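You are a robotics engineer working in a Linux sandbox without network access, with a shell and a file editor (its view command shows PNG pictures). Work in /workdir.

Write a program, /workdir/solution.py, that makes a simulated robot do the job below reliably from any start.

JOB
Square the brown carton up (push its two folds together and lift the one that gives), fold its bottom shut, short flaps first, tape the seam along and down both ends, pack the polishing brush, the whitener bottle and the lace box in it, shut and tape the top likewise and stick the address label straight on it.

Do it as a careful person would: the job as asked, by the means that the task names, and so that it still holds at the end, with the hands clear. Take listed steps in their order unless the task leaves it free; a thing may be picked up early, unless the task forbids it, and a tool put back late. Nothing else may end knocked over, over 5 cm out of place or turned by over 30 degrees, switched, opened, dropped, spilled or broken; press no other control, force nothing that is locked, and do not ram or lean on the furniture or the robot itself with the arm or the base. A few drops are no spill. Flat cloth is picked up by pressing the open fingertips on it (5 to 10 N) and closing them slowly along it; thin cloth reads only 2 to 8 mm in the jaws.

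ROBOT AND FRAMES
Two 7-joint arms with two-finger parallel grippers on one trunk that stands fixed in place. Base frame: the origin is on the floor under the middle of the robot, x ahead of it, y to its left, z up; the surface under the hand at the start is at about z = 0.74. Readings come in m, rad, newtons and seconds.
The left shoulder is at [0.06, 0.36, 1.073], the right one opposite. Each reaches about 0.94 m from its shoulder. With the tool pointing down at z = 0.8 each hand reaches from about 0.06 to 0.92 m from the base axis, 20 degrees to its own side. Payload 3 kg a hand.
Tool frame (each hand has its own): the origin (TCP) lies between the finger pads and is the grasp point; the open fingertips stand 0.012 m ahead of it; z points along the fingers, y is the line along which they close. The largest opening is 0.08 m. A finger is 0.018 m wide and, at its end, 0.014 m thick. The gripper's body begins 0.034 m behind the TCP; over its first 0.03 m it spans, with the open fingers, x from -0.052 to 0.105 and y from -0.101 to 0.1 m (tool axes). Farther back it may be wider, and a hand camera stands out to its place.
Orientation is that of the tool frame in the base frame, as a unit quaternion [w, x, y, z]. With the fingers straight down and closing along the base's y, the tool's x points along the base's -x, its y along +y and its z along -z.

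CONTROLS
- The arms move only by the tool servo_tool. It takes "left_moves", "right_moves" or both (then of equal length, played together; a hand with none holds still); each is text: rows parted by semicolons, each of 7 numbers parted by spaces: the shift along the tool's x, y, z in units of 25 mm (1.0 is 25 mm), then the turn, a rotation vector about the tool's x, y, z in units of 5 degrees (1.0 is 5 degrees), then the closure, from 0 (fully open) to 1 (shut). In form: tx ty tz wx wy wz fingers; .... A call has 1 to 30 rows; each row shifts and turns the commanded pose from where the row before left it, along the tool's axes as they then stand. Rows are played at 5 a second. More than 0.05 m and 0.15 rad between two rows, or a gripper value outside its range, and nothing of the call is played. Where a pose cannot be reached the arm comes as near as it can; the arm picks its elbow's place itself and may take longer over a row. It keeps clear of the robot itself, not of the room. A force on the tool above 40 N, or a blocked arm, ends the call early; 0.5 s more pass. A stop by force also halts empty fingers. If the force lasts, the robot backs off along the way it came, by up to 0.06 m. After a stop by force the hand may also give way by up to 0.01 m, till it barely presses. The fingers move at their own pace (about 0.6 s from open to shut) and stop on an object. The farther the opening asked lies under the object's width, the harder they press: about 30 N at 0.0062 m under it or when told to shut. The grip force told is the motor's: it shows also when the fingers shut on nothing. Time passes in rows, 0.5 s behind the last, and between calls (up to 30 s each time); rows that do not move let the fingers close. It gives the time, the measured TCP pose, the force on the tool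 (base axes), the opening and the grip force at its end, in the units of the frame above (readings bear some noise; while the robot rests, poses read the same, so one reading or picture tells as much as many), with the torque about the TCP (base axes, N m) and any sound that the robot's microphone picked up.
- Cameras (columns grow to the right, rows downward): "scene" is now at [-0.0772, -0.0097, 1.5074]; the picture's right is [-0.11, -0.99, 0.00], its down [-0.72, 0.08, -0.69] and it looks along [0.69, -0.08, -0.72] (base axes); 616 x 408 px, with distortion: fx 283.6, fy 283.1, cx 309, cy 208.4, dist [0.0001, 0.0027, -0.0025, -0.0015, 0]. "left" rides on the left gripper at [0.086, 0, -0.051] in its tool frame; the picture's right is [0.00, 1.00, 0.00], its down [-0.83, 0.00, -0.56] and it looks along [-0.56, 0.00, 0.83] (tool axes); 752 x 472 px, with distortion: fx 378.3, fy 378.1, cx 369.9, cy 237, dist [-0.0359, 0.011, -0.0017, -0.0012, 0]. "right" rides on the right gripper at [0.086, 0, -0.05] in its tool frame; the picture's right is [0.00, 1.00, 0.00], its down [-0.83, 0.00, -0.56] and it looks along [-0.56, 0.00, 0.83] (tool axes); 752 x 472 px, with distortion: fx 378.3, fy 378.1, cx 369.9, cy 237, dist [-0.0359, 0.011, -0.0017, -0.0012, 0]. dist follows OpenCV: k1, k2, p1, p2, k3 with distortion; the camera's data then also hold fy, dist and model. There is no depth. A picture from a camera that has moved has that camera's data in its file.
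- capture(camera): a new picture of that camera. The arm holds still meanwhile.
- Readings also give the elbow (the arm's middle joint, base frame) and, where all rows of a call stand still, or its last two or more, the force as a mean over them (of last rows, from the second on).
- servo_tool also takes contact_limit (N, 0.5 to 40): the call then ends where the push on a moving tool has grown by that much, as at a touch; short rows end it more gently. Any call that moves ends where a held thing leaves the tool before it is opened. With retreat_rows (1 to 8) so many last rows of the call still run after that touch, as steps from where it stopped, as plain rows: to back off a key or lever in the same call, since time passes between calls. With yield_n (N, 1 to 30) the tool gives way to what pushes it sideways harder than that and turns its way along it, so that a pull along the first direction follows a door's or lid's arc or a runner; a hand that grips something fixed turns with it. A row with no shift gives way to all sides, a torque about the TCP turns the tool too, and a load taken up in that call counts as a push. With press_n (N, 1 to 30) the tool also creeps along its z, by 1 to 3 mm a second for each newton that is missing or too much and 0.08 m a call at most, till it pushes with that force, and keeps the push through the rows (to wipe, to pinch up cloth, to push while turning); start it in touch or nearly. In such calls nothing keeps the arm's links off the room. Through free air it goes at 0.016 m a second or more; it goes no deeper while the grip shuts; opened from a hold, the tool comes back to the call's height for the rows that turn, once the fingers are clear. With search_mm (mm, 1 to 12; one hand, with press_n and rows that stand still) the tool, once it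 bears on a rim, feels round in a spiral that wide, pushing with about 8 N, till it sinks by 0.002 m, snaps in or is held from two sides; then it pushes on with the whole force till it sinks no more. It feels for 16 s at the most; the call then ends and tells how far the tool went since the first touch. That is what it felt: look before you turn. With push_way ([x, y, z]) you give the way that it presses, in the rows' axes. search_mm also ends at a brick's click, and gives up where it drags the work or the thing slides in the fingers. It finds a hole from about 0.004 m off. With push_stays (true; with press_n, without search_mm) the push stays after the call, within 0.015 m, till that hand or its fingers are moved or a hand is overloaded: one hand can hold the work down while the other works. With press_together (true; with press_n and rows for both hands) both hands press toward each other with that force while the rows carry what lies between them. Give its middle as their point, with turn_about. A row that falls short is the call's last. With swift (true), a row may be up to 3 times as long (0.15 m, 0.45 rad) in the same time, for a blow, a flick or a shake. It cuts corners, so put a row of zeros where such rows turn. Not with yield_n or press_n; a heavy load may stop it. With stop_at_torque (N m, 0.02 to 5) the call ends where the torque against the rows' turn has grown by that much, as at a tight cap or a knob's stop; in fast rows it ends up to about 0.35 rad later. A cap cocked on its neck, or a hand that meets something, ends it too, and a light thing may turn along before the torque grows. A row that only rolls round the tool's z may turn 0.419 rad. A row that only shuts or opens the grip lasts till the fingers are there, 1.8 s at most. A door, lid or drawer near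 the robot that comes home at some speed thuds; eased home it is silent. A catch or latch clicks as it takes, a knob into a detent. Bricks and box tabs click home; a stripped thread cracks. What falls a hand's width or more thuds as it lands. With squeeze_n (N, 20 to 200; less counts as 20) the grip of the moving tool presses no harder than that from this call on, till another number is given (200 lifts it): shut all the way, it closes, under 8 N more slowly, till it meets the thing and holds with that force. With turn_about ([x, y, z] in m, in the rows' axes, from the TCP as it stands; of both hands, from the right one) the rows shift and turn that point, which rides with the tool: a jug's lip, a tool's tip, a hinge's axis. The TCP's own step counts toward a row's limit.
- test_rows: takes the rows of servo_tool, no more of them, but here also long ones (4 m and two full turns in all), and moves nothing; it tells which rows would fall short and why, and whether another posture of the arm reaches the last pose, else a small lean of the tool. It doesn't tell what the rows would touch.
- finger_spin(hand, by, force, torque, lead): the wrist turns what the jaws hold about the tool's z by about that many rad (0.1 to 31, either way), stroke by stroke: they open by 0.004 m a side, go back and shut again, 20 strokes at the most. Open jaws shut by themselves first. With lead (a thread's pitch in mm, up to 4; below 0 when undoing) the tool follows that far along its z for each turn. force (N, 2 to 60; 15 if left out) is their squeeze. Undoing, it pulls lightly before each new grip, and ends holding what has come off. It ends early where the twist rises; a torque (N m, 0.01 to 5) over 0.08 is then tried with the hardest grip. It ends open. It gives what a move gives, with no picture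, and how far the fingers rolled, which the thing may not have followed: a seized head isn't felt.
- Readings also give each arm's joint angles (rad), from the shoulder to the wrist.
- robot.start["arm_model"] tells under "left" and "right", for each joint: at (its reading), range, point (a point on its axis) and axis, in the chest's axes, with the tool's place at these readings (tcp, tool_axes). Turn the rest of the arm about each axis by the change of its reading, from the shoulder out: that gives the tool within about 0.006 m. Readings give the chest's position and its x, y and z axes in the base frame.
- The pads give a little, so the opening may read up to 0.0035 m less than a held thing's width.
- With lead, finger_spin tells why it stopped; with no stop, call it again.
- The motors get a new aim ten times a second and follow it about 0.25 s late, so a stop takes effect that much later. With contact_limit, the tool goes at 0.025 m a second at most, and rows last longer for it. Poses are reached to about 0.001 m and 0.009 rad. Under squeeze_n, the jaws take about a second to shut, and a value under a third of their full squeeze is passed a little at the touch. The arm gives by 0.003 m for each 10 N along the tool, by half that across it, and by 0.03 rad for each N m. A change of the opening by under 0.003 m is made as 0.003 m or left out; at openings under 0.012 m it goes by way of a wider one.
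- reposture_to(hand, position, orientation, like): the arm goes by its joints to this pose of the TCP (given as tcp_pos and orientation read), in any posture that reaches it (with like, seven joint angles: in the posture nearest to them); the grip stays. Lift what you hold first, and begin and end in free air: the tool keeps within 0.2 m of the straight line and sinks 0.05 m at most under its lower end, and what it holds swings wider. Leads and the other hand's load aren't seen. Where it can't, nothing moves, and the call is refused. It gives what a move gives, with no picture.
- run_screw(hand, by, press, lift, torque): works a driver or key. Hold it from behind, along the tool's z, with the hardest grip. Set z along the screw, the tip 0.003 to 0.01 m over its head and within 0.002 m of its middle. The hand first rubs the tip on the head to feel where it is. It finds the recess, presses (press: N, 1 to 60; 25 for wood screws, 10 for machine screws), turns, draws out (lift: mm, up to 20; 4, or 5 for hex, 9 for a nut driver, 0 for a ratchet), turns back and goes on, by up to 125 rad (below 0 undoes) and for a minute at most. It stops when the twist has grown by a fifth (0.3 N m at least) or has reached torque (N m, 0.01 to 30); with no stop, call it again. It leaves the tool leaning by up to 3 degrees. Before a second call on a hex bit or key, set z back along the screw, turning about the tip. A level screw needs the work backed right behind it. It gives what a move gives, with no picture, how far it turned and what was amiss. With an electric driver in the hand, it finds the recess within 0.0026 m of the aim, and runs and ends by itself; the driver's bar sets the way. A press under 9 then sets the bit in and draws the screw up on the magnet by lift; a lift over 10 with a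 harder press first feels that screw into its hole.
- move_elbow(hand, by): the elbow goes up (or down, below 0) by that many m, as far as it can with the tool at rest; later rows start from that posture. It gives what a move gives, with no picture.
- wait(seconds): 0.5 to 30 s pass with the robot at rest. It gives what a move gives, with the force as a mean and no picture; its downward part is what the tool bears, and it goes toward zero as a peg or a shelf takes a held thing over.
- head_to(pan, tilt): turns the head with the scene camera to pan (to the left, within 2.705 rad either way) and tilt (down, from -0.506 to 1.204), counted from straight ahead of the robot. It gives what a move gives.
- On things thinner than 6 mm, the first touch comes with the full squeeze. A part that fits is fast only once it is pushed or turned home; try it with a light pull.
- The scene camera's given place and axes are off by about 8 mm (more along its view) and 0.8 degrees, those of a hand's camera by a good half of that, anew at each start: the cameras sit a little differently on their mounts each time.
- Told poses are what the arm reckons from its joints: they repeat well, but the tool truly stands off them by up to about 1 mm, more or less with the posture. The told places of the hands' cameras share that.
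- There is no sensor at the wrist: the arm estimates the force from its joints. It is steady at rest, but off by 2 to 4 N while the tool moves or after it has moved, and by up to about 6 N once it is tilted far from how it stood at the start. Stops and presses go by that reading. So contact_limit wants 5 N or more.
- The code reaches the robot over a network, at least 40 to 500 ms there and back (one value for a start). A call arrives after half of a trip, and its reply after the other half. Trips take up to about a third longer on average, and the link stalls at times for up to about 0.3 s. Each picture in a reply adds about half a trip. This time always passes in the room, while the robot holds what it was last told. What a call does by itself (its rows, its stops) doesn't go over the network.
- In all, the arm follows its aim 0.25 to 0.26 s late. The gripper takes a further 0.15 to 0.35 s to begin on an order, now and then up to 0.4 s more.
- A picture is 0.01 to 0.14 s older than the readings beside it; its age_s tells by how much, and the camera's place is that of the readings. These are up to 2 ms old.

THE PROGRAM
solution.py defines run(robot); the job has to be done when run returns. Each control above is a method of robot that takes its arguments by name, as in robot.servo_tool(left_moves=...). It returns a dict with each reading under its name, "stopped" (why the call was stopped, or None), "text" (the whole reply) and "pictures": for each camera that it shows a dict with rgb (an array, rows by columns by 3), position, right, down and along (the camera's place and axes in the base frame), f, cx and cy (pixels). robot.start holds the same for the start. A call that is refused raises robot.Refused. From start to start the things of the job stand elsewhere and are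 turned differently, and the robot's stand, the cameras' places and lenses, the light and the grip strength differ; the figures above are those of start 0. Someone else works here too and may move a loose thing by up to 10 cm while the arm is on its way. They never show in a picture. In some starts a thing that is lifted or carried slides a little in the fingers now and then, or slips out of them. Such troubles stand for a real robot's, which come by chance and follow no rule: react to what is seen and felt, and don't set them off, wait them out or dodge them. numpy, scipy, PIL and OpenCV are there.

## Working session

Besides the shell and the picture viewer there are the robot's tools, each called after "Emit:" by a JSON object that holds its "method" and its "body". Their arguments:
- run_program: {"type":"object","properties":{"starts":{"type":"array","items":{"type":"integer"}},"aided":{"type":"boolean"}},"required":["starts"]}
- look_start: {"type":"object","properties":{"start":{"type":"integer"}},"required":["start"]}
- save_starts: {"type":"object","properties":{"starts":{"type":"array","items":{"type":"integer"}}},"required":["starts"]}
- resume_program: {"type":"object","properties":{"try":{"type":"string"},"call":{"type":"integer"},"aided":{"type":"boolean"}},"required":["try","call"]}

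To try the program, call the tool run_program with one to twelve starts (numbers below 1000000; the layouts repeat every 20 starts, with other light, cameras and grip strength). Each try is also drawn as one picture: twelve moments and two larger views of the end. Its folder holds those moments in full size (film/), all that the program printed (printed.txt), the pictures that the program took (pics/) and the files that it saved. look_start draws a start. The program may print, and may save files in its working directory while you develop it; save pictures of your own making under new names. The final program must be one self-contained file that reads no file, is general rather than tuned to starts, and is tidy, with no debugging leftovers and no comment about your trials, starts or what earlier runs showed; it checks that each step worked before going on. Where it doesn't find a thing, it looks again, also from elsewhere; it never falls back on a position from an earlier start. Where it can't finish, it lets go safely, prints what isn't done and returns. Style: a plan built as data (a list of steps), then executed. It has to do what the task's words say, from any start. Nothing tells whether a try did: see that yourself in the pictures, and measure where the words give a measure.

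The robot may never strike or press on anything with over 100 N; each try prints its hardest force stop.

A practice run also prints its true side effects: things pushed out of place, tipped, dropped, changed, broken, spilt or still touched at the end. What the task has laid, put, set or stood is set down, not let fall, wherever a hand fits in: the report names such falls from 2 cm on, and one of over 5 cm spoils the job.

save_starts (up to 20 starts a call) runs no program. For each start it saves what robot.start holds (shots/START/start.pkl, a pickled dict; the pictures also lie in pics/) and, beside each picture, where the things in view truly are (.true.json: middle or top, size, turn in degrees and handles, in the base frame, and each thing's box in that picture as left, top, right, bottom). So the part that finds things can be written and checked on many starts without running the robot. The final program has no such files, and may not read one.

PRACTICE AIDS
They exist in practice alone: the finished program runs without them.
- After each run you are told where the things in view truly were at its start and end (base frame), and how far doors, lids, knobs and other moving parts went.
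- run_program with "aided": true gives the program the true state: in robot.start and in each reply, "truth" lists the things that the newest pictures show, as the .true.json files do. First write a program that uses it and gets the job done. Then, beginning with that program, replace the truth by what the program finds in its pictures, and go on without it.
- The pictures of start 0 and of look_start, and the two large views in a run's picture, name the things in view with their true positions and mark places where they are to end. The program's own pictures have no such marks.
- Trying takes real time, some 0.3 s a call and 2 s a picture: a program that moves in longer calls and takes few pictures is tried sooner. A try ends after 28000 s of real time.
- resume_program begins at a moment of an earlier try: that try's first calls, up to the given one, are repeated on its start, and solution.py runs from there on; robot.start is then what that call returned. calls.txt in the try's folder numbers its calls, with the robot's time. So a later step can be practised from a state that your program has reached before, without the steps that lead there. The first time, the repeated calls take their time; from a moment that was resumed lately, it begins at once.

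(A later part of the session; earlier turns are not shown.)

```bash
cd /workdir && cat parts/40_hands.py parts/44_views.py
```

```text
# ---------------------------------------------------------------- moving

class Hands:
    """Drives both arms and keeps track of what they were told."""

    def __init__(self, robot):
        self.robot = robot
        self.planner = Planner(robot.start)
        self.now = robot.start
        self.aim = {h: self.pose(h) for h in HANDS}
        self.load = {h: NO_LOAD for h in HANDS}
        self.trail = []

    def pose(self, hand):
        w, x, y, z = self.now[hand + "_orientation"]
        return Pose(np.array(self.now[hand + "_tcp_pos"]), Rotation.from_quat([x, y, z, w]).as_matrix(),
                    self.now[hand + "_finger_gap"])

    def posture(self, hand):
        return np.array(self.now[hand + "_joint angles"])

    def force(self, hand):
        return np.array(self.now[hand + "_contact_force"])

    def torque(self, hand):
        return np.array(self.now[hand + "_torque"])

    def gap(self, hand):
        return self.now[hand + "_finger_gap"]

    def wait(self, seconds):
        self.now = self.robot.wait(seconds=seconds)

    def follow(self, tracks, step=0.04, swing=0.13, hold=0, **options):
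        """Takes the hands through their poses together. Tells whether a touch ended it early."""
        rows = {h: [self.aim[h]] for h in tracks}
        for goals in zip(*tracks.values()):
            legs = {h: (rows[h][-1], goal, Rotation.from_matrix(rows[h][-1].R.T @ goal.R).as_rotvec())
                    for h, goal in zip(tracks, goals)}
            count = max(math.ceil(max(np.linalg.norm(b.p - a.p) / step, np.linalg.norm(w) / swing, 0.5) - 1e-6)
                        for a, b, w in legs.values())
            for h, (a, b, w) in legs.items():
                rows[h] += [Pose(a.p + (b.p - a.p) * k, a.R @ Rotation.from_rotvec(w * k).as_matrix(), b.gap)
                            for k in np.arange(1, count + 1) / count]
        for h in rows:
            rows[h] += [rows[h][-1]] * hold
        for first in range(0, len(next(iter(rows.values()))) - 1, 30):
            part = {h: rows[h][first:first + 31] for h in rows}
            self.now = self.robot.servo_tool(**{h + "_moves": self.text(part[h]) for h in part}, **options)
            short = "out of reach" in self.now["text"]
            passed = [{**self.aim, **dict(zip(part, poses))} for poses in zip(*part.values())]
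            if short or self.now["stopped"]:
                del passed[2 + np.argmin([sum(math.dist(aims[h].p, self.pose(h).p) for h in part) for aims in passed[1:]]):]
                passed[-1].update({h: self.pose(h)._replace(gap=passed[-1][h].gap) for h in part})
            self.trail += passed[:-1]
            self.aim = passed[-1]
            if "contact_limit" in options and "changed by" in (self.now["stopped"] or ""):
                return True
            if short or self.now["stopped"]:
                self.fail({h: self.posture(h) for h in part},
                          self.now["stopped"] or next(line for line in self.now["text"].split("\n") if "out of reach" in line))
        return False

    def fail(self, postures, why):
        """Gives a move up, and has the planner prefer other postures from now on."""
        for hand, posture in postures.items():
            self.planner.shunned[hand].append(posture)
        raise Trouble(why)

    @staticmethod
    def text(poses):
        rows = []
        for a, b in zip(poses, poses[1:]):
            spin = Rotation.from_matrix(a.R.T @ b.R).as_rotvec(degrees=True) / 5
            closure = min(1.0, max(0.0, 1 - b.gap / OPEN))
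            rows.append(" ".join(f"{v:.5f}" for v in (*(a.R.T @ (b.p - a.p) / 0.025), *spin, closure)))
        return ";".join(rows)

    def play(self, tracks, first, last=None, **options):
        return self.follow({h: poses[first:last] for h, poses in tracks.items()}, **options)

    def move(self, hand, *poses, **options):
        return self.follow({hand: poses}, **options)

    def shift(self, hand, by, gap=None, **options):
        return self.move(hand, shifted(self.aim[hand], by, gap), **options)

    def grip(self, gaps, hold=3, **options):
        self.follow({h: [self.aim[h]._replace(gap=gap)] for h, gap in gaps.items()}, hold=hold, **options)

    def back_out(self, holding):
        """Goes back along the way that the hands came from free air; those that hold something stay shut."""
        trail = self.trail[::-1]
        try:
            if trail:
                self.follow({h: [aims[h]._replace(gap=0.0) if h in holding else aims[h] for aims in trail] for h in HANDS})
        except Trouble:
            self.grip({h: 0.0 if h in holding else min(self.gap(h) + 0.02, OPEN) for h in HANDS})
            self.follow({h: [shifted(self.aim[h], 0.07 * Z)] for h in HANDS}, step=0.01)
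        finally:
            self.trail = []

    def alight(self, poses):
        """Comes down on something hard, so slowly at last that it does not knock."""
        self.follow({h: [shifted(pose, 0.02 * Z)] for h, pose in poses.items()}, step=0.02)
        self.follow({h: [shifted(pose, 0.007 * Z)] for h, pose in poses.items()}, step=0.005)
        self.follow({h: [pose] for h, pose in poses.items()}, step=0.0012, hold=1)

    def feel_down(self, hand, pose, above, below):
        """Lowers the hand until it bears on something near a pose. Gives the height of the first touch over that pose."""
        self.move(hand, shifted(pose, above * Z), step=0.01, hold=1)
        free = self.force(hand)[2]
        while self.force(hand)[2] < free + 6:
            if self.aim[hand].p[2] < pose.p[2] - below:
                raise Trouble(f"the {hand} hand felt nothing")
            self.shift(hand, -0.003 * Z, hold=1)
        return self.aim[hand].p[2] + (self.force(hand)[2] - free) / STIFFNESS - pose.p[2]

    def balls(self, hand, q):
        """Balls that cover an arm, its hand and its load in postures q (n x 7)."""
        arm = self.planner.arms[hand]
        _, _, p, R = arm.forward(q)
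        own = hand_balls(p, R, np.full(len(q), max(self.gap(hand), self.aim[hand].gap)), self.load[hand])
        links = arm.balls(q)
        return own, (np.concatenate([links[0], own[0]], 1), np.concatenate([links[1], own[1]]))

    def all_balls(self):
        sets = [self.planner.arms["left"].bases]
        for h in HANDS:
            centres, radii = self.balls(h, self.posture(h)[None])[1]
            sets.append((centres[0], radii))
        return [np.concatenate(column) for column in zip(*sets)]

    def rooms(self, hand, q, other, blocks):
        """For postures (n x 7), the clearance from the robot itself, from the other arm and from each block."""
        own, whole = self.balls(hand, q)
        return np.column_stack([self.planner.arms[hand].room(q, own, []),
                                between(*whole, *self.balls(OTHER[hand], other[None])[1]) - 0.01,
                                *(clearance(*whole, [block]) for block in (TRUNK, *blocks))])

    def route(self, hand, begin, end, other, blocks):
        """Postures to pass through so that the arm gets from begin to end clear of everything, or None."""
        if np.abs(end - begin).max() < 0.02:
            return [end]
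        ends = np.array([begin, end])
        tight = self.rooms(hand, ends, other, blocks)
        if tight[1].min() < -0.0105:
            return None

        def free(a, b, samples=22):
            line = (a[..., None, :] + (b - a)[..., None, :] * np.linspace(0, 1, samples)[:, None]).reshape(-1, 7)
            away = np.linalg.norm((line[:, None] - ends)[..., :6], axis=2)
            needed = np.minimum((tight - 0.004 + 0.015 * away[..., None]).min(1), 0.03)
            return (self.rooms(hand, line, other, blocks) > needed).reshape(-1, samples * tight.shape[1]).all(1)

        path = [begin, end] if free(begin, end)[0] else self.planner.connect(hand, begin, end, free)
        stops = [0]
        while path and stops[-1] < len(path) - 1:
            beyond = free(path[stops[-1]], np.array(path[stops[-1] + 1:]))
            stops.append(stops[-1] + 1 + np.flatnonzero(beyond).max(initial=0))
        return path and [path[k] for k in stops[1:]]

    def swing(self, hand, end, pose=None, halvings=1):
        """Goes to a posture by the joints, in legs short enough to stay on the checked line. Tells whether it could."""
        begin = self.posture(hand)
        _, _, p, R = self.planner.arms[hand].forward(np.linspace(begin, end, 9))
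        far = np.abs((end - begin) * vec(1, 1, 1, 1, 0.7, 0.7, 0.4)).max()
        if far < 0.01 and not pose:
            return True
        if far < 1 and p[:, 2].min() > p[::8, 2].min() - 0.03 and np.linalg.norm(p[4] - p[::8].mean(0)) < 0.12:
            p, R, _ = pose or (p[-1], R[-1], None)
            x, y, z, w = Rotation.from_matrix(R).as_quat()
            try:
                self.now = self.robot.reposture_to(hand=hand, position=p.tolist(), orientation=[w, x, y, z], like=end.tolist())
            except self.robot.Refused:
                halvings -= 1
            else:
                self.aim[hand] = (self.pose(hand) if self.now["stopped"] else Pose(p, R, 0))._replace(gap=self.aim[hand].gap)
                if self.now["stopped"]:
                    self.fail({hand: end}, self.now["stopped"])
                return np.abs(self.posture(hand) - end).max() < 0.25
        return halvings >= 0 and self.swing(hand, (begin + end) / 2, None, halvings) and self.swing(hand, end, pose, halvings)

    def parkings(self, hand):
        """Postures high up on the arm's own side: the usual one, one farther out and one drawn in."""
        arm = self.planner.arms[hand]
        p = np.array([(0.42, 0.4, 1.2), (0.42, 0.6, 1.25), (0.3, 0.5, 1.35)]) * (1, -arm.inward, 1)
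        return arm.solve(np.tile(vec(0, -0.2, 0, 2.0, 0, 1.2, 0), (3, 1)), p, tool_axes(-Z, -X), 12)[0]

    def parked_balls(self, hand):
        return self.balls(hand, self.parkings(hand)[:1])[1]

    def moves_to(self, choices, blocks, busy):
        """Postures that take the arms, one at a time, to where their choices begin. One without parks, unless it is busy."""
        stations = [np.array([self.posture(h)] if h == busy else
                             [self.posture(h), *self.parkings(h), *(choices[h].postures[:1] if h in choices else ())])
                    for h in HANDS]
        goal = tuple(len(own) - 1 if h in choices or h == busy else 1 for h, own in zip(HANDS, stations))

        def effort(a, b):
            return sum(1 + np.linalg.norm(own[i] - own[j]) for own, i, j in zip(stations, a, b) if i != j)

        queue, moves = [(0, 0, (0, 0), (0, 0), 0)], {}
        while queue and goal not in moves:
            _, spent, before, state, k = heapq.heappop(queue)
            if state in moves:
                continue
            route = self.route(HANDS[k], stations[k][before[k]], stations[k][state[k]], stations[1 - k][state[1 - k]],
                               [FLOOR, *blocks]) if moves else []
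            if route is not None:
                moves[state] = moves.get(before, []) + [(HANDS[k], q) for q in route]
                for k, own in enumerate(stations):
                    for after in ((*state[:k], i, *state[k + 1:]) for i in range(1, len(own))):
                        far = spent + effort(state, after)
                        heapq.heappush(queue, (far + effort(after, goal), far, state, after, k))
        return moves.get(goal)

    def rehearse(self, tracks):
        """Asks the robot whether it can follow the tracks, before they are begun."""
        if any(len(poses) > 1 for poses in tracks.values()):
            verdict = self.robot.test_rows(**{h + "_moves": self.text(poses) for h, poses in tracks.items()})["text"]
            if "every row is in reach" not in verdict:
                self.fail({h: self.posture(h) for h in tracks}, verdict)

    def take_up(self, choices, blocks, busy=None):
        def pose_at(hand, q):
            return choices[hand].way.poses[0] if hand in choices and (q == choices[hand].postures[0]).all() else None

        self.trail = []
        for _ in range(4):
            moves = self.moves_to(choices, blocks, busy)
            if moves and all(self.swing(hand, q, pose_at(hand, q)) for hand, q in moves):
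                return self.rehearse({h: [self.aim[h], *choice.way.poses[1:31]] for h, choice in choices.items()})
        self.fail({h: choice.postures[0] for h, choice in choices.items()}, "the arms found no free way")

    def park(self, blocks, busy=None):
        self.take_up({}, blocks, busy)


# ---------------------------------------------------------------- pictures

class View:
    """An undistorted picture with its camera's place, the colours relative to the table's, and what the arms hide."""

    def __init__(self, picture, mount, balls):
        self.mount = mount
        self.told_place = np.array(picture["position"])
        self.told_axes = np.column_stack([picture[axis] for axis in ("right", "down", "along")])
        self.focus = vec(picture["f"], picture.get("fy", picture["f"]))
        self.centre = vec(picture["cx"], picture["cy"])
        K = np.array([[self.focus[0], 0, self.centre[0]], [0, self.focus[1], self.centre[1]], [0, 0, 1]])
        rgb = cv2.undistort(np.asarray(picture["rgb"], np.float32), K, np.array(picture.get("dist", np.zeros(5))))
        self.size = np.array(rgb.shape[1::-1])
        red, green, blue = np.moveaxis(np.log(cv2.GaussianBlur(rgb, (0, 0), 0.8) + 8), 2, 0)
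        colour = np.dstack([green, red - green, blue - green])
        self.rays = self.ray(np.dstack(np.meshgrid(*(np.arange(n) for n in self.size))))
        self.arm_depth = self.depth_of(*balls)
        wood = (np.abs(colour - vec(4.9, 0.1, -0.35)) < vec(1.1, 0.22, 0.26)).all(2) & (self.arm_depth > 2)
        self.colour = (colour - (np.median(colour[wood], 0) if wood.any() else 0)).astype(np.float32)
        self.redness = redness = self.colour[..., 1] - 0.5 * self.colour[..., 2]
        self.tone = np.dstack([2 * np.exp(self.colour[..., 0] / 2), 2.5 * redness])
        self.card = np.interp(cv2.GaussianBlur(redness, (0, 0), 1.2), (-0.08, 0, 0.04, 0.1, 0.16), (-1, 0, 1, 1, -1))

    def camera(self):
        """The camera's place and axes, set right by what is known of its mount."""
        return (self.told_place + self.told_axes @ self.mount[:3],
                self.told_axes @ cv2.Rodrigues(self.mount[3:].copy())[0])

    def ray(self, pixels):
        flat = (pixels - self.centre) / self.focus
        rays = np.concatenate([flat, np.ones_like(flat[..., :1])], -1) @ self.camera()[1].T
        return rays / np.linalg.norm(rays, axis=-1, keepdims=True)

    def project(self, points):
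        place, axes = self.camera()
        own = (points - place) @ axes
        return own[..., :2] / np.maximum(own[..., 2:], 0.01) * self.focus + self.centre

    def on_level(self, rays, z):
        place = self.camera()[0]
        return place + rays * (z - place[2]) / np.minimum(rays[..., 2:], -1e-3)

    def depth_of(self, centres, radii):
        """For each pixel, how far away the nearest of the balls is."""
        offsets = centres - self.camera()[0]
        far = np.linalg.norm(offsets, axis=1)
        apart = far > radii + 0.035
        offsets, far, radii = offsets[apart], far[apart], radii[apart] + 0.004 + 0.012 * far[apart]
        hit = self.rays[2::4, 2::4] @ offsets.T > np.sqrt(far ** 2 - radii ** 2)
        return cv2.resize(np.where(hit, far - radii, 9).min(2, initial=9), self.size, interpolation=cv2.INTER_NEAREST)

    def sample(self, image, pixels):
        flat = pixels.reshape(len(pixels), -1, 2).astype(np.float32)
        values = cv2.remap(image.astype(np.float32, copy=False), flat, None, cv2.INTER_LINEAR)
        return values.reshape(pixels.shape[:-1] + image.shape[2:])

    def shows(self, points):
        """Whether points lie in the picture and in front of the arms."""
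        depth = self.sample(cv2.erode(self.arm_depth, np.ones((3, 3))), self.project(points))
        return depth > np.linalg.norm(points - self.camera()[0], axis=-1)


# ---------------------------------------------------------------- the loose things

Kind = namedtuple("Kind", "parts colour yaws")
Sighting = namedtuple("Sighting", "pose view outline match seen")


def prism(x, y, length, width, low, high, rounding=0.0):
    """The corners of an upright block or cylinder that stands on the table, in its thing's axes."""
    corners = [vec(x + np.sign(cos(a)) * (length / 2 - rounding), y + np.sign(sin(a)) * (width / 2 - rounding), 0)
               + rounding * heading(a) for a in (np.arange(7.5, 360, 15) if rounding else range(45, 360, 90))]
    return np.array([corner + (TABLE + z) * Z for corner in corners for z in (low, high)])


def white(light, red, blue):
    return (light > np.maximum(-0.35, cv2.dilate(light, np.ones((7, 7))) - 0.5)) & (blue > 0.11) & (abs(red + 0.11) < 0.14)


BRUSH, BOTTLE, BOX, LABEL = "polishing brush", "whitener bottle", "lace box", "address label"
GUN, LEAFLET = "tape gun", "leaflet"
GOODS = (BOX, BRUSH, BOTTLE)
SYMMETRY = {BOX: 180, BRUSH: 180, BOTTLE: 0.01, LABEL: 180, GUN: 360}
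KINDS = {
    BOX: Kind([prism(0, 0, 0.085, 0.048, 0.001, 0.03)],
              lambda light, red, blue: (red > 0.17) & (red - blue > 0.38), (-60, 0, 60)),
    BRUSH: Kind([prism(0, 0, 0.118, 0.041, 0.021, 0.035, 0.011)],
                lambda light, red, blue: (red + 0.5 * blue > 0.085) & (red < 0.4) & (blue > -0.13) & (red > 0.02),
                (-60, 0, 60)),
    BOTTLE: Kind([prism(0, 0, 0.028, 0.028, 0.0555, 0.071, 0.014)], lambda light, red, blue: red < -0.3, (0,)),
    GUN: Kind([prism(0.036, 0.0095, 0.074, 0.074, 0.0535, 0.0545, 0.037),
               prism(-0.087, -0.017, 0.129, 0.02, 0.016, 0.044, 0.004)],
              lambda light, red, blue: (red > 0.36) & (blue > -0.12) | (red > 0.1) & (blue > 0.14), range(0, 360, 60)),
    LABEL: Kind([prism(0, 0, 0.114, 0.076, 0.0745, 0.075)], white, (-30, 0, 30)),
    LEAFLET: Kind([np.array([(x, y, z) for y in (-0.21, 0.21) for x, z in ((0, TABLE), (0.1, 1.03))])], white, (0,)),
}


def posed(points, pose):
    """Points of a thing that stands at (x, y, yaw)."""
    return points @ turn(Z, pose[2]).T + vec(pose[0], pose[1], 0)


def hulls(view, kind, pose):
    flat = [view.project(posed(part, pose)) for part in kind.parts]
    return [points[cv2.convexHull(points.astype(np.float32), returnPoints=False)[:, 0]] for points in flat]


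def misfit(view, kind, pose, outline):
    """How many pixels the outline lies outside of the thing, less an even spread that blur accounts for."""
    distances = []
    for hull in hulls(view, kind, pose):
        sides = np.roll(hull, -1, 0) - hull
        normals = sides[:, ::-1] * (1, -1) / (np.linalg.norm(sides, axis=1, keepdims=True) + 1e-9)
        distances.append((outline @ normals.T - (hull * normals).sum(1)).max(1))
    distances = np.min(distances, 0)
    return distances - np.clip(np.average(distances, weights=1 / (1 + (distances / 2) ** 4)), -1.5, 1.5)


def shape_of(view, outlines):
    mask = np.zeros(view.arm_depth.shape, np.uint8)
    for outline in outlines:
        cv2.fillConvexPoly(mask, np.clip(outline, -5000, 5000).round().astype(np.int32), 1)
    return mask > 0


def grown(mask, by=1):
    return cv2.dilate(mask.astype(np.uint8), np.ones((2 * by + 1, 2 * by + 1))) > 0


def sightings(view, kind, free):
    """Every patch of the kind's colour in the free part of a picture, with the pose that fits it, the best first."""
    inner = cv2.erode(free.astype(np.uint8), np.ones((5, 5)), borderValue=0)
    mask = cv2.morphologyEx((kind.colour(*np.moveaxis(view.colour, 2, 0)) & free).astype(np.uint8),
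                            cv2.MORPH_CLOSE, np.ones((3, 3)))
    mask = cv2.morphologyEx(mask, cv2.MORPH_OPEN, np.ones((3, 3)))
    corners = np.concatenate(kind.parts)
    middle, reach = corners.mean(0), np.linalg.norm(np.ptp(corners, axis=0)[:2])
    patches = [c[:, 0] for c in cv2.findContours(mask, cv2.RETR_EXTERNAL, cv2.CHAIN_APPROX_NONE)[0] if len(c) > 14]
    places = np.array([view.on_level(view.ray(patch.mean(0)), middle[2]) for patch in patches])
    found = []
    for patch, place in zip(patches, places):
        group = [patch] if len(kind.parts) == 1 else [
            p for p, other in zip(patches, places) if np.linalg.norm(other - place) < 0.7 * reach]
        outline = np.concatenate(group)
        spread = view.on_level(view.ray(outline), middle[2])
        outline = outline[inner[outline[:, 1], outline[:, 0]] > 0].astype(float)
        if len(outline) < 12 or not 0.4 < np.linalg.norm(np.ptp(spread, axis=0)) / reach < 2.6:
            continue
        outline = outline[::1 + len(outline) // 90]
        fits = [least_squares(lambda pose: misfit(view, kind, pose, outline),
                              [*(spread.mean(0) - turn(Z, yaw) @ middle)[:2], yaw], x_scale=(0.01, 0.01, 10),
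                              loss="soft_l1", max_nfev=12) for yaw in kind.yaws]
        pose = least_squares(lambda pose: misfit(view, kind, pose, outline), min(fits, key=lambda f: f.cost).x,
                             x_scale=(0.01, 0.01, 10), loss="cauchy", max_nfev=20).x
        pose[2] = wrap(pose[2])
        shapes = hulls(view, kind, pose)
        model, filled = shape_of(view, shapes) & free, cv2.fillPoly(np.zeros_like(mask), group, 1) > 0
        found.append(Sighting(pose, view, outline, (model & grown(filled) | filled & grown(model)).sum() / (model | filled).sum(),
                              model.sum() / (1 + sum(cv2.contourArea(shape.astype(np.float32)) for shape in shapes))))
    return sorted(found, key=lambda s: -s.match * min(1, s.seen + 0.2))


def table_top(view):
    """The table, from where its wood begins ahead of the robot and ends to the right."""
    xs, ys = np.arange(0.1, 1.3, 0.004), np.arange(0.3, -1.4, -0.01)
    grid = np.stack(np.broadcast_arrays(xs[:, None], ys, TABLE), -1)
    light, red, blue = np.moveaxis(view.sample(view.colour, view.project(grid)), 2, 0)
    shown = view.shows(grid)
    wood = (light > -0.45) & (np.abs(red) < 0.12) & (np.abs(blue) < 0.1) & shown
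    ahead = ys > -0.45
    rows = np.flatnonzero(wood[:, ahead].sum(1) > 0.5 * np.maximum(shown[:, ahead].sum(1), 20))
    if not len(rows):
        raise Trouble("the table is not to be seen")
    front = xs[rows[0]]
    deep = (xs > front + 0.25) & (xs < front + 0.6)
    right = ys[np.flatnonzero(wood[deep].sum(0) > 0.3 * np.maximum(shown[deep].sum(0), 10))[-1]]
    return upright_block((front + 0.34, right + 1.0), 0, 0.68, 2.0, TABLE - 0.04, TABLE)


def calibrate(seen, mounts):
    """Adjusts the cameras' mounts so that all sightings of each thing agree. Gives the things' poses."""
    names = list(seen)
    spread = np.concatenate([np.repeat((0.006, 0.01) if camera == "scene" else (0.003, 0.005), 3) for camera in mounts])

    def residuals(numbers):
        for mount, values in zip(mounts.values(), numbers[:18].reshape(3, 6)):
            mount[:] = values
        misses = [misfit(s.view, KINDS[name], pose, s.outline) for name, pose in zip(names, numbers[18:].reshape(-1, 3))
                  for s in seen[name]]
        return np.concatenate([numbers[:18] / spread]
                              + [np.sign(m) * np.sqrt(np.log1p(m ** 2) * 20 / len(m)) for m in misses])

    numbers = np.concatenate([np.zeros(18)] + [np.median([s.pose for s in seen[name]], 0) for name in names])
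    scale = np.concatenate([spread, np.tile((0.005, 0.005, 3), len(names))])
    numbers = least_squares(residuals, numbers, x_scale=scale, max_nfev=40, ftol=1e-4).x
    residuals(numbers)
    return dict(zip(names, numbers[18:].reshape(-1, 3)))
```

```bash
cd /workdir && cat parts/46_carton.py parts/60_bench.py parts/70_steps.py
```

```text
# ---------------------------------------------------------------- the carton

LENGTH, WIDTH, HEIGHT = 0.24, 0.17, 0.101
CARD, FLAP, TAPE = 0.0035, 0.085, 0.048
LYING, BOTTOM_UP, UPRIGHT = "lying", "bottom up", "upright"
SHUT, FOLDED = (90, 90, 90, 90), 36
RIM = {BOTTOM_UP: 0.9255, UPRIGHT: 0.8415}


def face_shares(firsts, seconds):
    """Weights that turn a panel's four corners into a grid of points on it."""
    return np.array([((1 - a) * (1 - b), a * (1 - b), a * b, (1 - a) * b) for a in firsts for b in seconds])


class Carton(namedtuple("Carton", "stance x y yaw shear flaps", defaults=(90, (0, 0, 0, 0)))):
    """The carton's middle, the heading of its length, the angle between its walls and those of its upper flaps.

    Walls and flaps are counted from the front one, which lies on the side away from `across`.
    """

    @property
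    def along(self):
        return heading(self.yaw)

    @property
    def across(self):
        return heading(self.yaw + 90)

    @property
    def middle(self):
        return vec(self.x, self.y, 0)

    @property
    def shut(self):
        return min(self.flaps[::2]) > 78

    def at(self, along, across, up):
        """A point measured from the middle of the standing carton's rim."""
        return self.middle + along * self.along + across * self.across + (RIM[self.stance] + up) * Z

    def frame(self):
        """The middle of the tube and its axes, the last of which runs through it."""
        if self.stance == LYING:
            return (self.middle + (TABLE + CARD + WIDTH * sin(self.shear) / 2) * Z,
                    np.column_stack([self.along, Z, -self.across]))
        return self.at(0, 0, -HEIGHT / 2), np.column_stack([self.along, self.across, Z])

    def panels(self):
        """The bare outer faces of the walls, the upper flaps and, while they are open, the lower flaps."""
        long, short = LENGTH * X, WIDTH * heading(self.shear)
        corners = np.array([0 * X, long, long + short, short]) - (long + short) / 2
        walls, upper, lower = [], [], []
        bare = (FLAP - TAPE / 2, 0.002) if self.shut else (FLAP, FLAP)
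        for k, angle in enumerate(self.flaps):
            a, b = corners[k], corners[(k + 1) % 4]
            run = unit(b - a)
            out, half = cross(run, Z), (HEIGHT / 2 - CARD * (k % 2)) * Z
            walls.append(np.array([a - half, b - half, b + half, a + half]) + CARD * out)
            for flaps, way, fold, reach in ((upper, 1, angle, bare[k % 2]), (lower, -1, 0, FLAP)):
                hinge = np.array([a + 0.002 * run, b - 0.002 * run]) + way * half
                hinge += CARD * (out * cos(fold) + way * Z * sin(fold))
                flaps.append(np.vstack([hinge, hinge[::-1] + reach * (way * Z * cos(fold) - out * sin(fold))]))
        middle, axes = self.frame()
        return np.array(walls + upper + lower * (self.stance != UPRIGHT)) @ axes.T + middle

    def block(self):
        middle, axes = self.frame()
        own = ((self.panels() - middle) @ axes).reshape(-1, 3)
        return Block(middle + axes @ (own.min(0) + own.max(0)) / 2, axes, np.ptp(own, axis=0) / 2)

    def body(self):
        """The block of the standing carton without its upper flaps and its rim."""
        return lowered(self._replace(flaps=SHUT).block(), 0.012)

    def overhang(self, edge):
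        return edge - self.panels()[..., 0].min()

    def points(self):
        return (face_shares(np.linspace(0, 1, 9), (0, 0.5, 1)) @ self.panels()).reshape(-1, 3)

    def room(self, blocks):
        """How far the carton keeps from the blocks."""
        return clearance(self.points(), 0.0, blocks)

    def numbers(self):
        return vec(self.x, self.y, self.yaw, self.shear, *self.flaps)

    def with_numbers(self, numbers):
        return Carton(self.stance, *numbers[:4], tuple(numbers[4:]))


def edge_pieces(view, carton):
    """The visible pieces of the carton's edges, as a function that gives five points of each for any such carton."""
    panels = carton.panels()
    picks = []
    for p, flat in enumerate(view.project(panels)):
        for k in range(4):
            hinge = k % 2 == 0 if p < 4 else k == 0
            if not hinge or (4 <= p < 8 and carton.flaps[p - 4] > 40) or (p < 4 and k == 0 and carton.stance == UPRIGHT):
                count = round(np.linalg.norm(flat[k] - flat[(k + 1) % 4]) / 16)
                picks += [(p, k, (n + np.linspace(0.1, 0.9, 5)) / count) for n in range(count)]
    p, k, share = (np.array(column) for column in zip(*picks))

    def points(panels):
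        return panels[p, k][:, None] + share[..., None] * (panels[p, (k + 1) % 4] - panels[p, k])[:, None]

    marks, eye = points(panels), view.camera()[0]
    visible = view.shows(marks).all(1)
    sight = (eye - marks) / np.linalg.norm(eye - marks, axis=2, keepdims=True)
    for a, b, _, d in panels:
        inverse = np.linalg.inv(np.column_stack([b - a, d - a, unit(cross(b - a, d - a))]))
        own, way = (marks - a) @ inverse.T, sight @ inverse.T
        far = -own[..., 2] / (way[..., 2] + 1e-9)
        hit = own[..., :2] + far[..., None] * way[..., :2]
        visible &= ((far > 0.002) & (np.abs(hit - 0.5) < 0.495).all(2)).sum(1) < 2
    p, k, share = p[visible], k[visible], share[visible]
    return (lambda other: points(other.panels())), p


def normals_of(pixels):
    run = pixels[..., -1, :] - pixels[..., 0, :]
    return run[..., ::-1] * (1, -1) / (np.linalg.norm(run, axis=-1, keepdims=True) + 1e-9)


def edge_strength(view, pixels, normals):
    """From 0 to 1, how much of an edge the picture shows along each piece."""
    step = view.sample(view.tone, pixels + normals[..., None, :]) - view.sample(view.tone, pixels - normals[..., None, :])
    mean = np.linalg.norm(step.mean(-2), axis=-1)
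    return mean / (mean + 0.08)


def carton_scores(view, carton, shifts):
    """How well the picture's edges and colours bear out the carton, for each of some shifts."""
    marks = edge_pieces(view, carton)[0](carton)[:, ::2]
    faces = (face_shares((0.08, 0.5, 0.92), (0.15, 0.85)) @ carton.panels()).reshape(-1, 3)
    faces = faces[view.shows(faces)]
    if min(len(marks), len(faces)) < 8:
        return np.zeros(len(shifts))
    pixels = view.project(marks + shifts[:, None, None])
    return (np.minimum(edge_strength(view, pixels, normals_of(pixels)) / 0.62, 1).mean(1)
            + 0.6 * view.sample(view.card, view.project(faces + shifts[:, None])).mean(1)) / 1.6


def search_carton(view, guesses, reach):
    """The few best of the guesses, each shifted by up to a reach to where it fits the picture best."""
    steps = np.arange(-reach, reach + 0.001, 0.005)
    shifts = np.array([(x, y, 0) for x in steps for y in steps])
    rated = []
    for guess in guesses:
        scores = carton_scores(view, guess, shifts)
        x, y, _ = shifts[scores.argmax()]
        rated.append((scores.max(), guess._replace(x=guess.x + x, y=guess.y + y)))
    return [guess for _, guess in sorted(rated, key=lambda pair: -pair[0])[:4]]


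def refine_carton(view, carton):
    """Draws the carton's edges onto the picture's. Gives the carton and how well it then fits."""
    prior = carton.numbers()
    rigid = carton.shear < 4 or carton.stance == UPRIGHT or carton.shut
    spread = vec(0.02, 0.02, 5, 0.1 if rigid else 5, *[0.3 if carton.stance == LYING else 4] * 4)
    for reach in (4, 2.5, 2):
        points, _ = edge_pieces(view, carton)
        pixels = view.project(points(carton))
        normals = normals_of(pixels)
        offsets = np.arange(-reach, reach + 0.1, 0.25)
        profile = edge_strength(view, pixels + offsets[:, None, None, None] * normals[:, None], normals)
        best = (profile / (1 - profile) * np.exp(-0.5 * (offsets[:, None] / reach) ** 2)).argmax(0)
        weight = profile[best, np.arange(len(best))] * (best > 0) * (best < len(offsets) - 1)
        found = (pixels[:, 2] * normals).sum(1) + offsets[best]

        def residuals(numbers):
            miss = (view.project(points(carton.with_numbers(numbers))[:, 2]) * normals).sum(1) - found
            return np.concatenate([2 * weight * np.sign(miss) * np.sqrt(np.log1p(miss ** 2)), (numbers - prior) / spread])

        carton = carton.with_numbers(least_squares(residuals, carton.numbers(), x_scale=spread, max_nfev=8).x)
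    return carton, carton_scores(view, carton, np.zeros((1, 3)))[0]

# ---------------------------------------------------------------- what is known of the workplace

def blocks_of(name, pose):
    """Blocks that cover a thing where it stands."""
    def block(x, y, yaw, length, width, height):
        return upright_block(posed(vec(x, y, 0), pose), pose[2] + yaw, length, width, TABLE, TABLE + height)

    if name == GUN:
        return ([block(0.036, 0.011, yaw, 0.104, 0.06, 0.058) for yaw in (0, 60, 120)]
                + [block(-0.088, -0.017, 0, 0.135, 0.035, 0.048), block(0.115, -0.03, -30, 0.09, 0.04, 0.058)])
    if name == LEAFLET:
        axes = turn(Z, pose[2]) @ turn(Y, 19)
        return [Block(posed(TABLE * Z, pose) + axes @ vec(0.074, 0, 0.15), axes, vec(0.08, 0.215, 0.16))]
    return [block(*{BOX: (0, 0, 0, 0.085, 0.048, 0.03), BRUSH: (0, 0, 0, 0.12, 0.042, 0.038),
                    BOTTLE: (0, 0, 0, 0.04, 0.04, 0.071), LABEL: (0.014, 0, 0, 0.142, 0.12, 0.076)}[name])]


def looking_ways(target, gap):
    """The hand's camera circles over a point."""
    ways = []
    for first in range(0, 360, 45):
        poses = []
        for azimuth in range(first, first + 151, 30):
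            R = tool_axes(leaning(heading(azimuth), -17), heading(azimuth))
            poses.append(placed(target - 0.34 * leaning(heading(azimuth), 17), R, CAMERA, gap))
        ways.append(Way(poses))
    return ways


def for_both(ways, *arguments):
    return {hand: ways(*arguments, hand) for hand in HANDS}


class Bench:
    """The robot's knowledge of the table and what is on it, and the means to keep that up to date."""

    def __init__(self, robot):
        self.robot = robot
        self.hands = Hands(robot)
        self.planner = self.hands.planner
        self.mounts = {camera: np.zeros(6) for camera in ("scene", *HANDS)}
        self.table, self.fixed = None, []
        self.carton, self.maybe = None, []
        self.things, self.held, self.rated = {}, {}, {}

    @property
    def edge(self):
        return self.table.centre[0] - self.table.half[0]

    def blocks(self, *without):
        """Everything that is not to be touched."""
        return self.fixed + [block for name, pose in self.things.items() if name not in without
                             for block in blocks_of(name, pose)]

    def everything(self):
        return self.blocks() + ([self.carton.block()] if self.carton else [])

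    # looking

    def view(self, camera="scene"):
        return View(self.robot.capture(camera=camera)["pictures"][camera], self.mounts[camera], self.hands.all_balls())

    def free(self, view):
        """Where a picture shows the table's top, hidden neither by the arms nor by the carton."""
        floor = view.on_level(view.rays, TABLE)
        free = (view.arm_depth > 2) & (np.abs(floor - self.table.centre)[..., :2] < self.table.half[:2] - 0.004).all(2)
        if self.carton and self.carton.shear > 10:
            free &= ~grown(shape_of(view, view.project(self.carton.panels())), 2)
        return free

    def sight(self, view, name, near=None, seen=0.7):
        """The best sighting of a thing, or None."""
        for s in sightings(view, KINDS[name], self.free(view)):
            if s.match > 0.66 and s.seen > seen and (near is None or math.dist(s.pose[:2], near[:2]) < 0.16):
                return s
        return None

    def note_room(self, view):
        """Walls behind and to the right of the table, cupboards behind the robot, and the leaflets."""
        self.table = table_top(view)
        right = self.table.centre[1] - self.table.half[1]
        self.fixed = [upright_block((self.edge + 1.2, 0), 0, 1, 4, 0, 2.5),
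                      upright_block((0.5, right - 0.52), 0, 4, 1, 0, 2.5),
                      upright_block((self.edge - 0.96, right - 0.05), 0, 1, 1, 0, 2.5)]
        for s in sightings(view, KINDS[LEAFLET], self.free(view)):
            if s.match > 0.73 and s.seen > 0.15 and s.pose[0] > self.edge + 0.3 and abs(s.pose[2]) < 40:
                self.fixed += blocks_of(LEAFLET, s.pose)

    def aim_head(self, pan=0.0, tilt=0.0):
        self.hands.now = self.robot.head_to(pan=math.atan2(-0.1, self.edge + 0.3) + pan,
                                            tilt=math.atan2(0.7, self.edge + 0.28) + tilt)

    def review(self, view):
        """Notes the new places of things that have been moved, and names them."""
        moved = []
        for name, pose in self.things.items():
            s = self.sight(view, name, pose, seen=0.6)
            if s and math.dist(s.pose[:2], pose[:2]) > 0.012:
                self.things[name] = s.pose
                moved.append(name)
        return moved

    def fit_carton(self, view, guesses, reach):
        fits = [refine_carton(view, guess) for guess in search_carton(view, guesses, reach)]
        return max(fits, key=lambda fit: fit[1], default=(None, 0))

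    def expect(self, likeliest, *others):
        """Notes the states that the next move may leave the carton in."""
        self.maybe = [likeliest, self.carton, *others]
        self.carton = likeliest

    def locate(self):
        """Clears the view and finds the carton and the loose things anew."""
        self.hands.park(self.everything())
        view = self.view()
        carton, score = self.fit_carton(view, self.maybe, 0.035)
        if score < 0.8:
            turned = [c._replace(yaw=c.yaw + yaw) for c in self.maybe for yaw in range(-24, 25, 6)]
            carton, score = max((carton, score), self.fit_carton(view, turned, 0.12), key=lambda fit: fit[1])
        if score < 0.65:
            raise Trouble("the carton is not to be made out")
        self.carton, self.maybe = carton, [carton]
        self.review(view)
        return carton

    def recheck(self):
        """Makes sure that nothing was moved while the arms were on their way."""
        view = self.view()
        shifts = np.array([(x, y, 0) for x in np.arange(-0.11, 0.111, 0.005) for y in np.arange(-0.11, 0.111, 0.005)])
        scores = carton_scores(view, self.carton, shifts)
        here = scores[np.linalg.norm(shifts, axis=1) < 0.008].max()
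        moved = self.review(view) + ["carton"] * bool(scores.max() > max(here + 0.1, 0.6))
        if moved:
            raise Trouble("moved meanwhile: " + ", ".join(moved))

    # reaching

    def choose(self, ways, bulk=(), without=(), each=12, close=()):
        """The merit and the best choice for each hand that has ways; another hand is taken as parked."""
        rated = {}
        for h in ways:
            rated[h] = self.planner.rate(h, ways[h], self.blocks(*without), bulk, self.hands.load[h], each, close)
            if not rated[h]:
                return 0, None
        if len(rated) == 2:
            return self.planner.pair(rated["left"], rated["right"])
        merit, choice = beside(rated[h], *self.hands.parked_balls(OTHER[h]))
        return merit, choice and {h: choice}

    def choose_either(self, ways, **options):
        return max((self.choose({h: ways}, **options) for h in HANDS), key=lambda rated: rated[0])

    def pickings(self, name, hand, carton, moved=0 * X):
        """The good choices with which a hand can pick a thing up beside the carton, the best first."""
        key = (name, hand, repr(self.things), repr(moved))
        if key not in self.rated:
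            ways = fetching_ways(self.things[name] + moved, GRIPS[name])
            choices = self.planner.rate(hand, ways, self.blocks(name), each=THOROUGH)
            self.rated[key] = varied([choice for choice in choices if choice.merit > 0.4], 40)
        block = carton.block()
        return [choice for choice in self.rated[key] if clearance(*choice.balls, [block]).min() > 0.008]

    def take_up(self, rated, busy=None):
        """Brings the hands to the beginnings of their chosen ways. Gives the ways' poses."""
        if not rated[1]:
            raise Trouble("the arms cannot reach there")
        self.hands.take_up(rated[1], self.everything(), busy)
        return {h: choice.way.poses for h, choice in rated[1].items()}

    def begin(self, rated):
        """Takes up the chosen ways, sets the fingers and looks once more."""
        tracks = self.take_up(rated)
        self.hands.play(tracks, 0, 1, hold=2)
        self.recheck()
        return tracks

# ---------------------------------------------------------------- the steps

def find_things(bench):
    """Finds the loose things with the head's camera, turning the head where one is missing."""
    seen = {}
    for pan, tilt in ((0, 0), (0.3, 0), (-0.3, 0), (0, 0.25), (0, -0.25)):
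        bench.aim_head(pan, tilt)
        view = bench.view()
        if not seen:
            bench.note_room(view)
        for name in (*GOODS, LABEL, GUN):
            if not seen.get(name):
                seen[name] = bench.sight(view, name, seen=0.5)
        if all(seen.values()):
            if pan or tilt:
                bench.aim_head()
            bench.things = {name: s.pose for name, s in seen.items()}
            return seen
    raise Trouble("not found: " + ", ".join(name for name in seen if not seen[name]))


def survey(bench):
    """Finds everything, and sets the three cameras right against each other on the loose things."""
    hands = bench.hands
    bench.note_room(View(bench.robot.start["pictures"]["scene"], bench.mounts["scene"], hands.all_balls()))
    hands.park(bench.blocks())
    seen = {name: [s] for name, s in find_things(bench).items()}
    for hand, names in (("left", (*GOODS, LABEL)), ("right", (GUN,))):
        places = np.array([bench.things[name][:2] for name in names])
        target = vec(*(places.min(0) + places.max(0)) / 2, TABLE + 0.04)
        poses = bench.take_up(bench.choose({hand: looking_ways(target, OPEN)}))[hand]
        for part in (poses[:1], poses[1:4], poses[4:]):
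            hands.move(hand, *part, swing=0.145, hold=1)
            view = bench.view(hand)
            for name in names:
                seen[name] += filter(None, [bench.sight(view, name, bench.things[name])])
    hands.park(bench.blocks())
    view = bench.view()
    for name, first in list(bench.things.items()):
        again = bench.sight(view, name, first, seen=0.5)
        if len(seen[name]) < 3 or not again or math.dist(again.pose[:2], first[:2]) > 0.008:
            del seen[name]
            continue
        seen[name] = [s._replace(pose=vec(*s.pose[:2], first[2] + wrap(s.pose[2] - first[2], SYMMETRY[name])))
                      for s in seen[name] + [again]]
    if GUN not in seen or len(seen) < 3:
        raise Trouble("too few things were seen from all sides")
    poses = calibrate(seen, bench.mounts)
    bench.things = {name: poses[name] if name in poses else getattr(bench.sight(view, name, seen=0.5), "pose", pose)
                    for name, pose in bench.things.items()}
    bench.note_room(view)
    between_y = (bench.things[LABEL][1] + bench.things[GUN][1]) / 2
    guesses = [Carton(LYING, bench.edge + 0.2, between_y, yaw, 2) for yaw in range(-135, -44, 3)]
    bench.carton, score = bench.fit_carton(view, guesses, 0.16)
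    if score < 0.7:
        raise Trouble("the flat carton is not to be seen")
    bench.maybe = [bench.carton]
```

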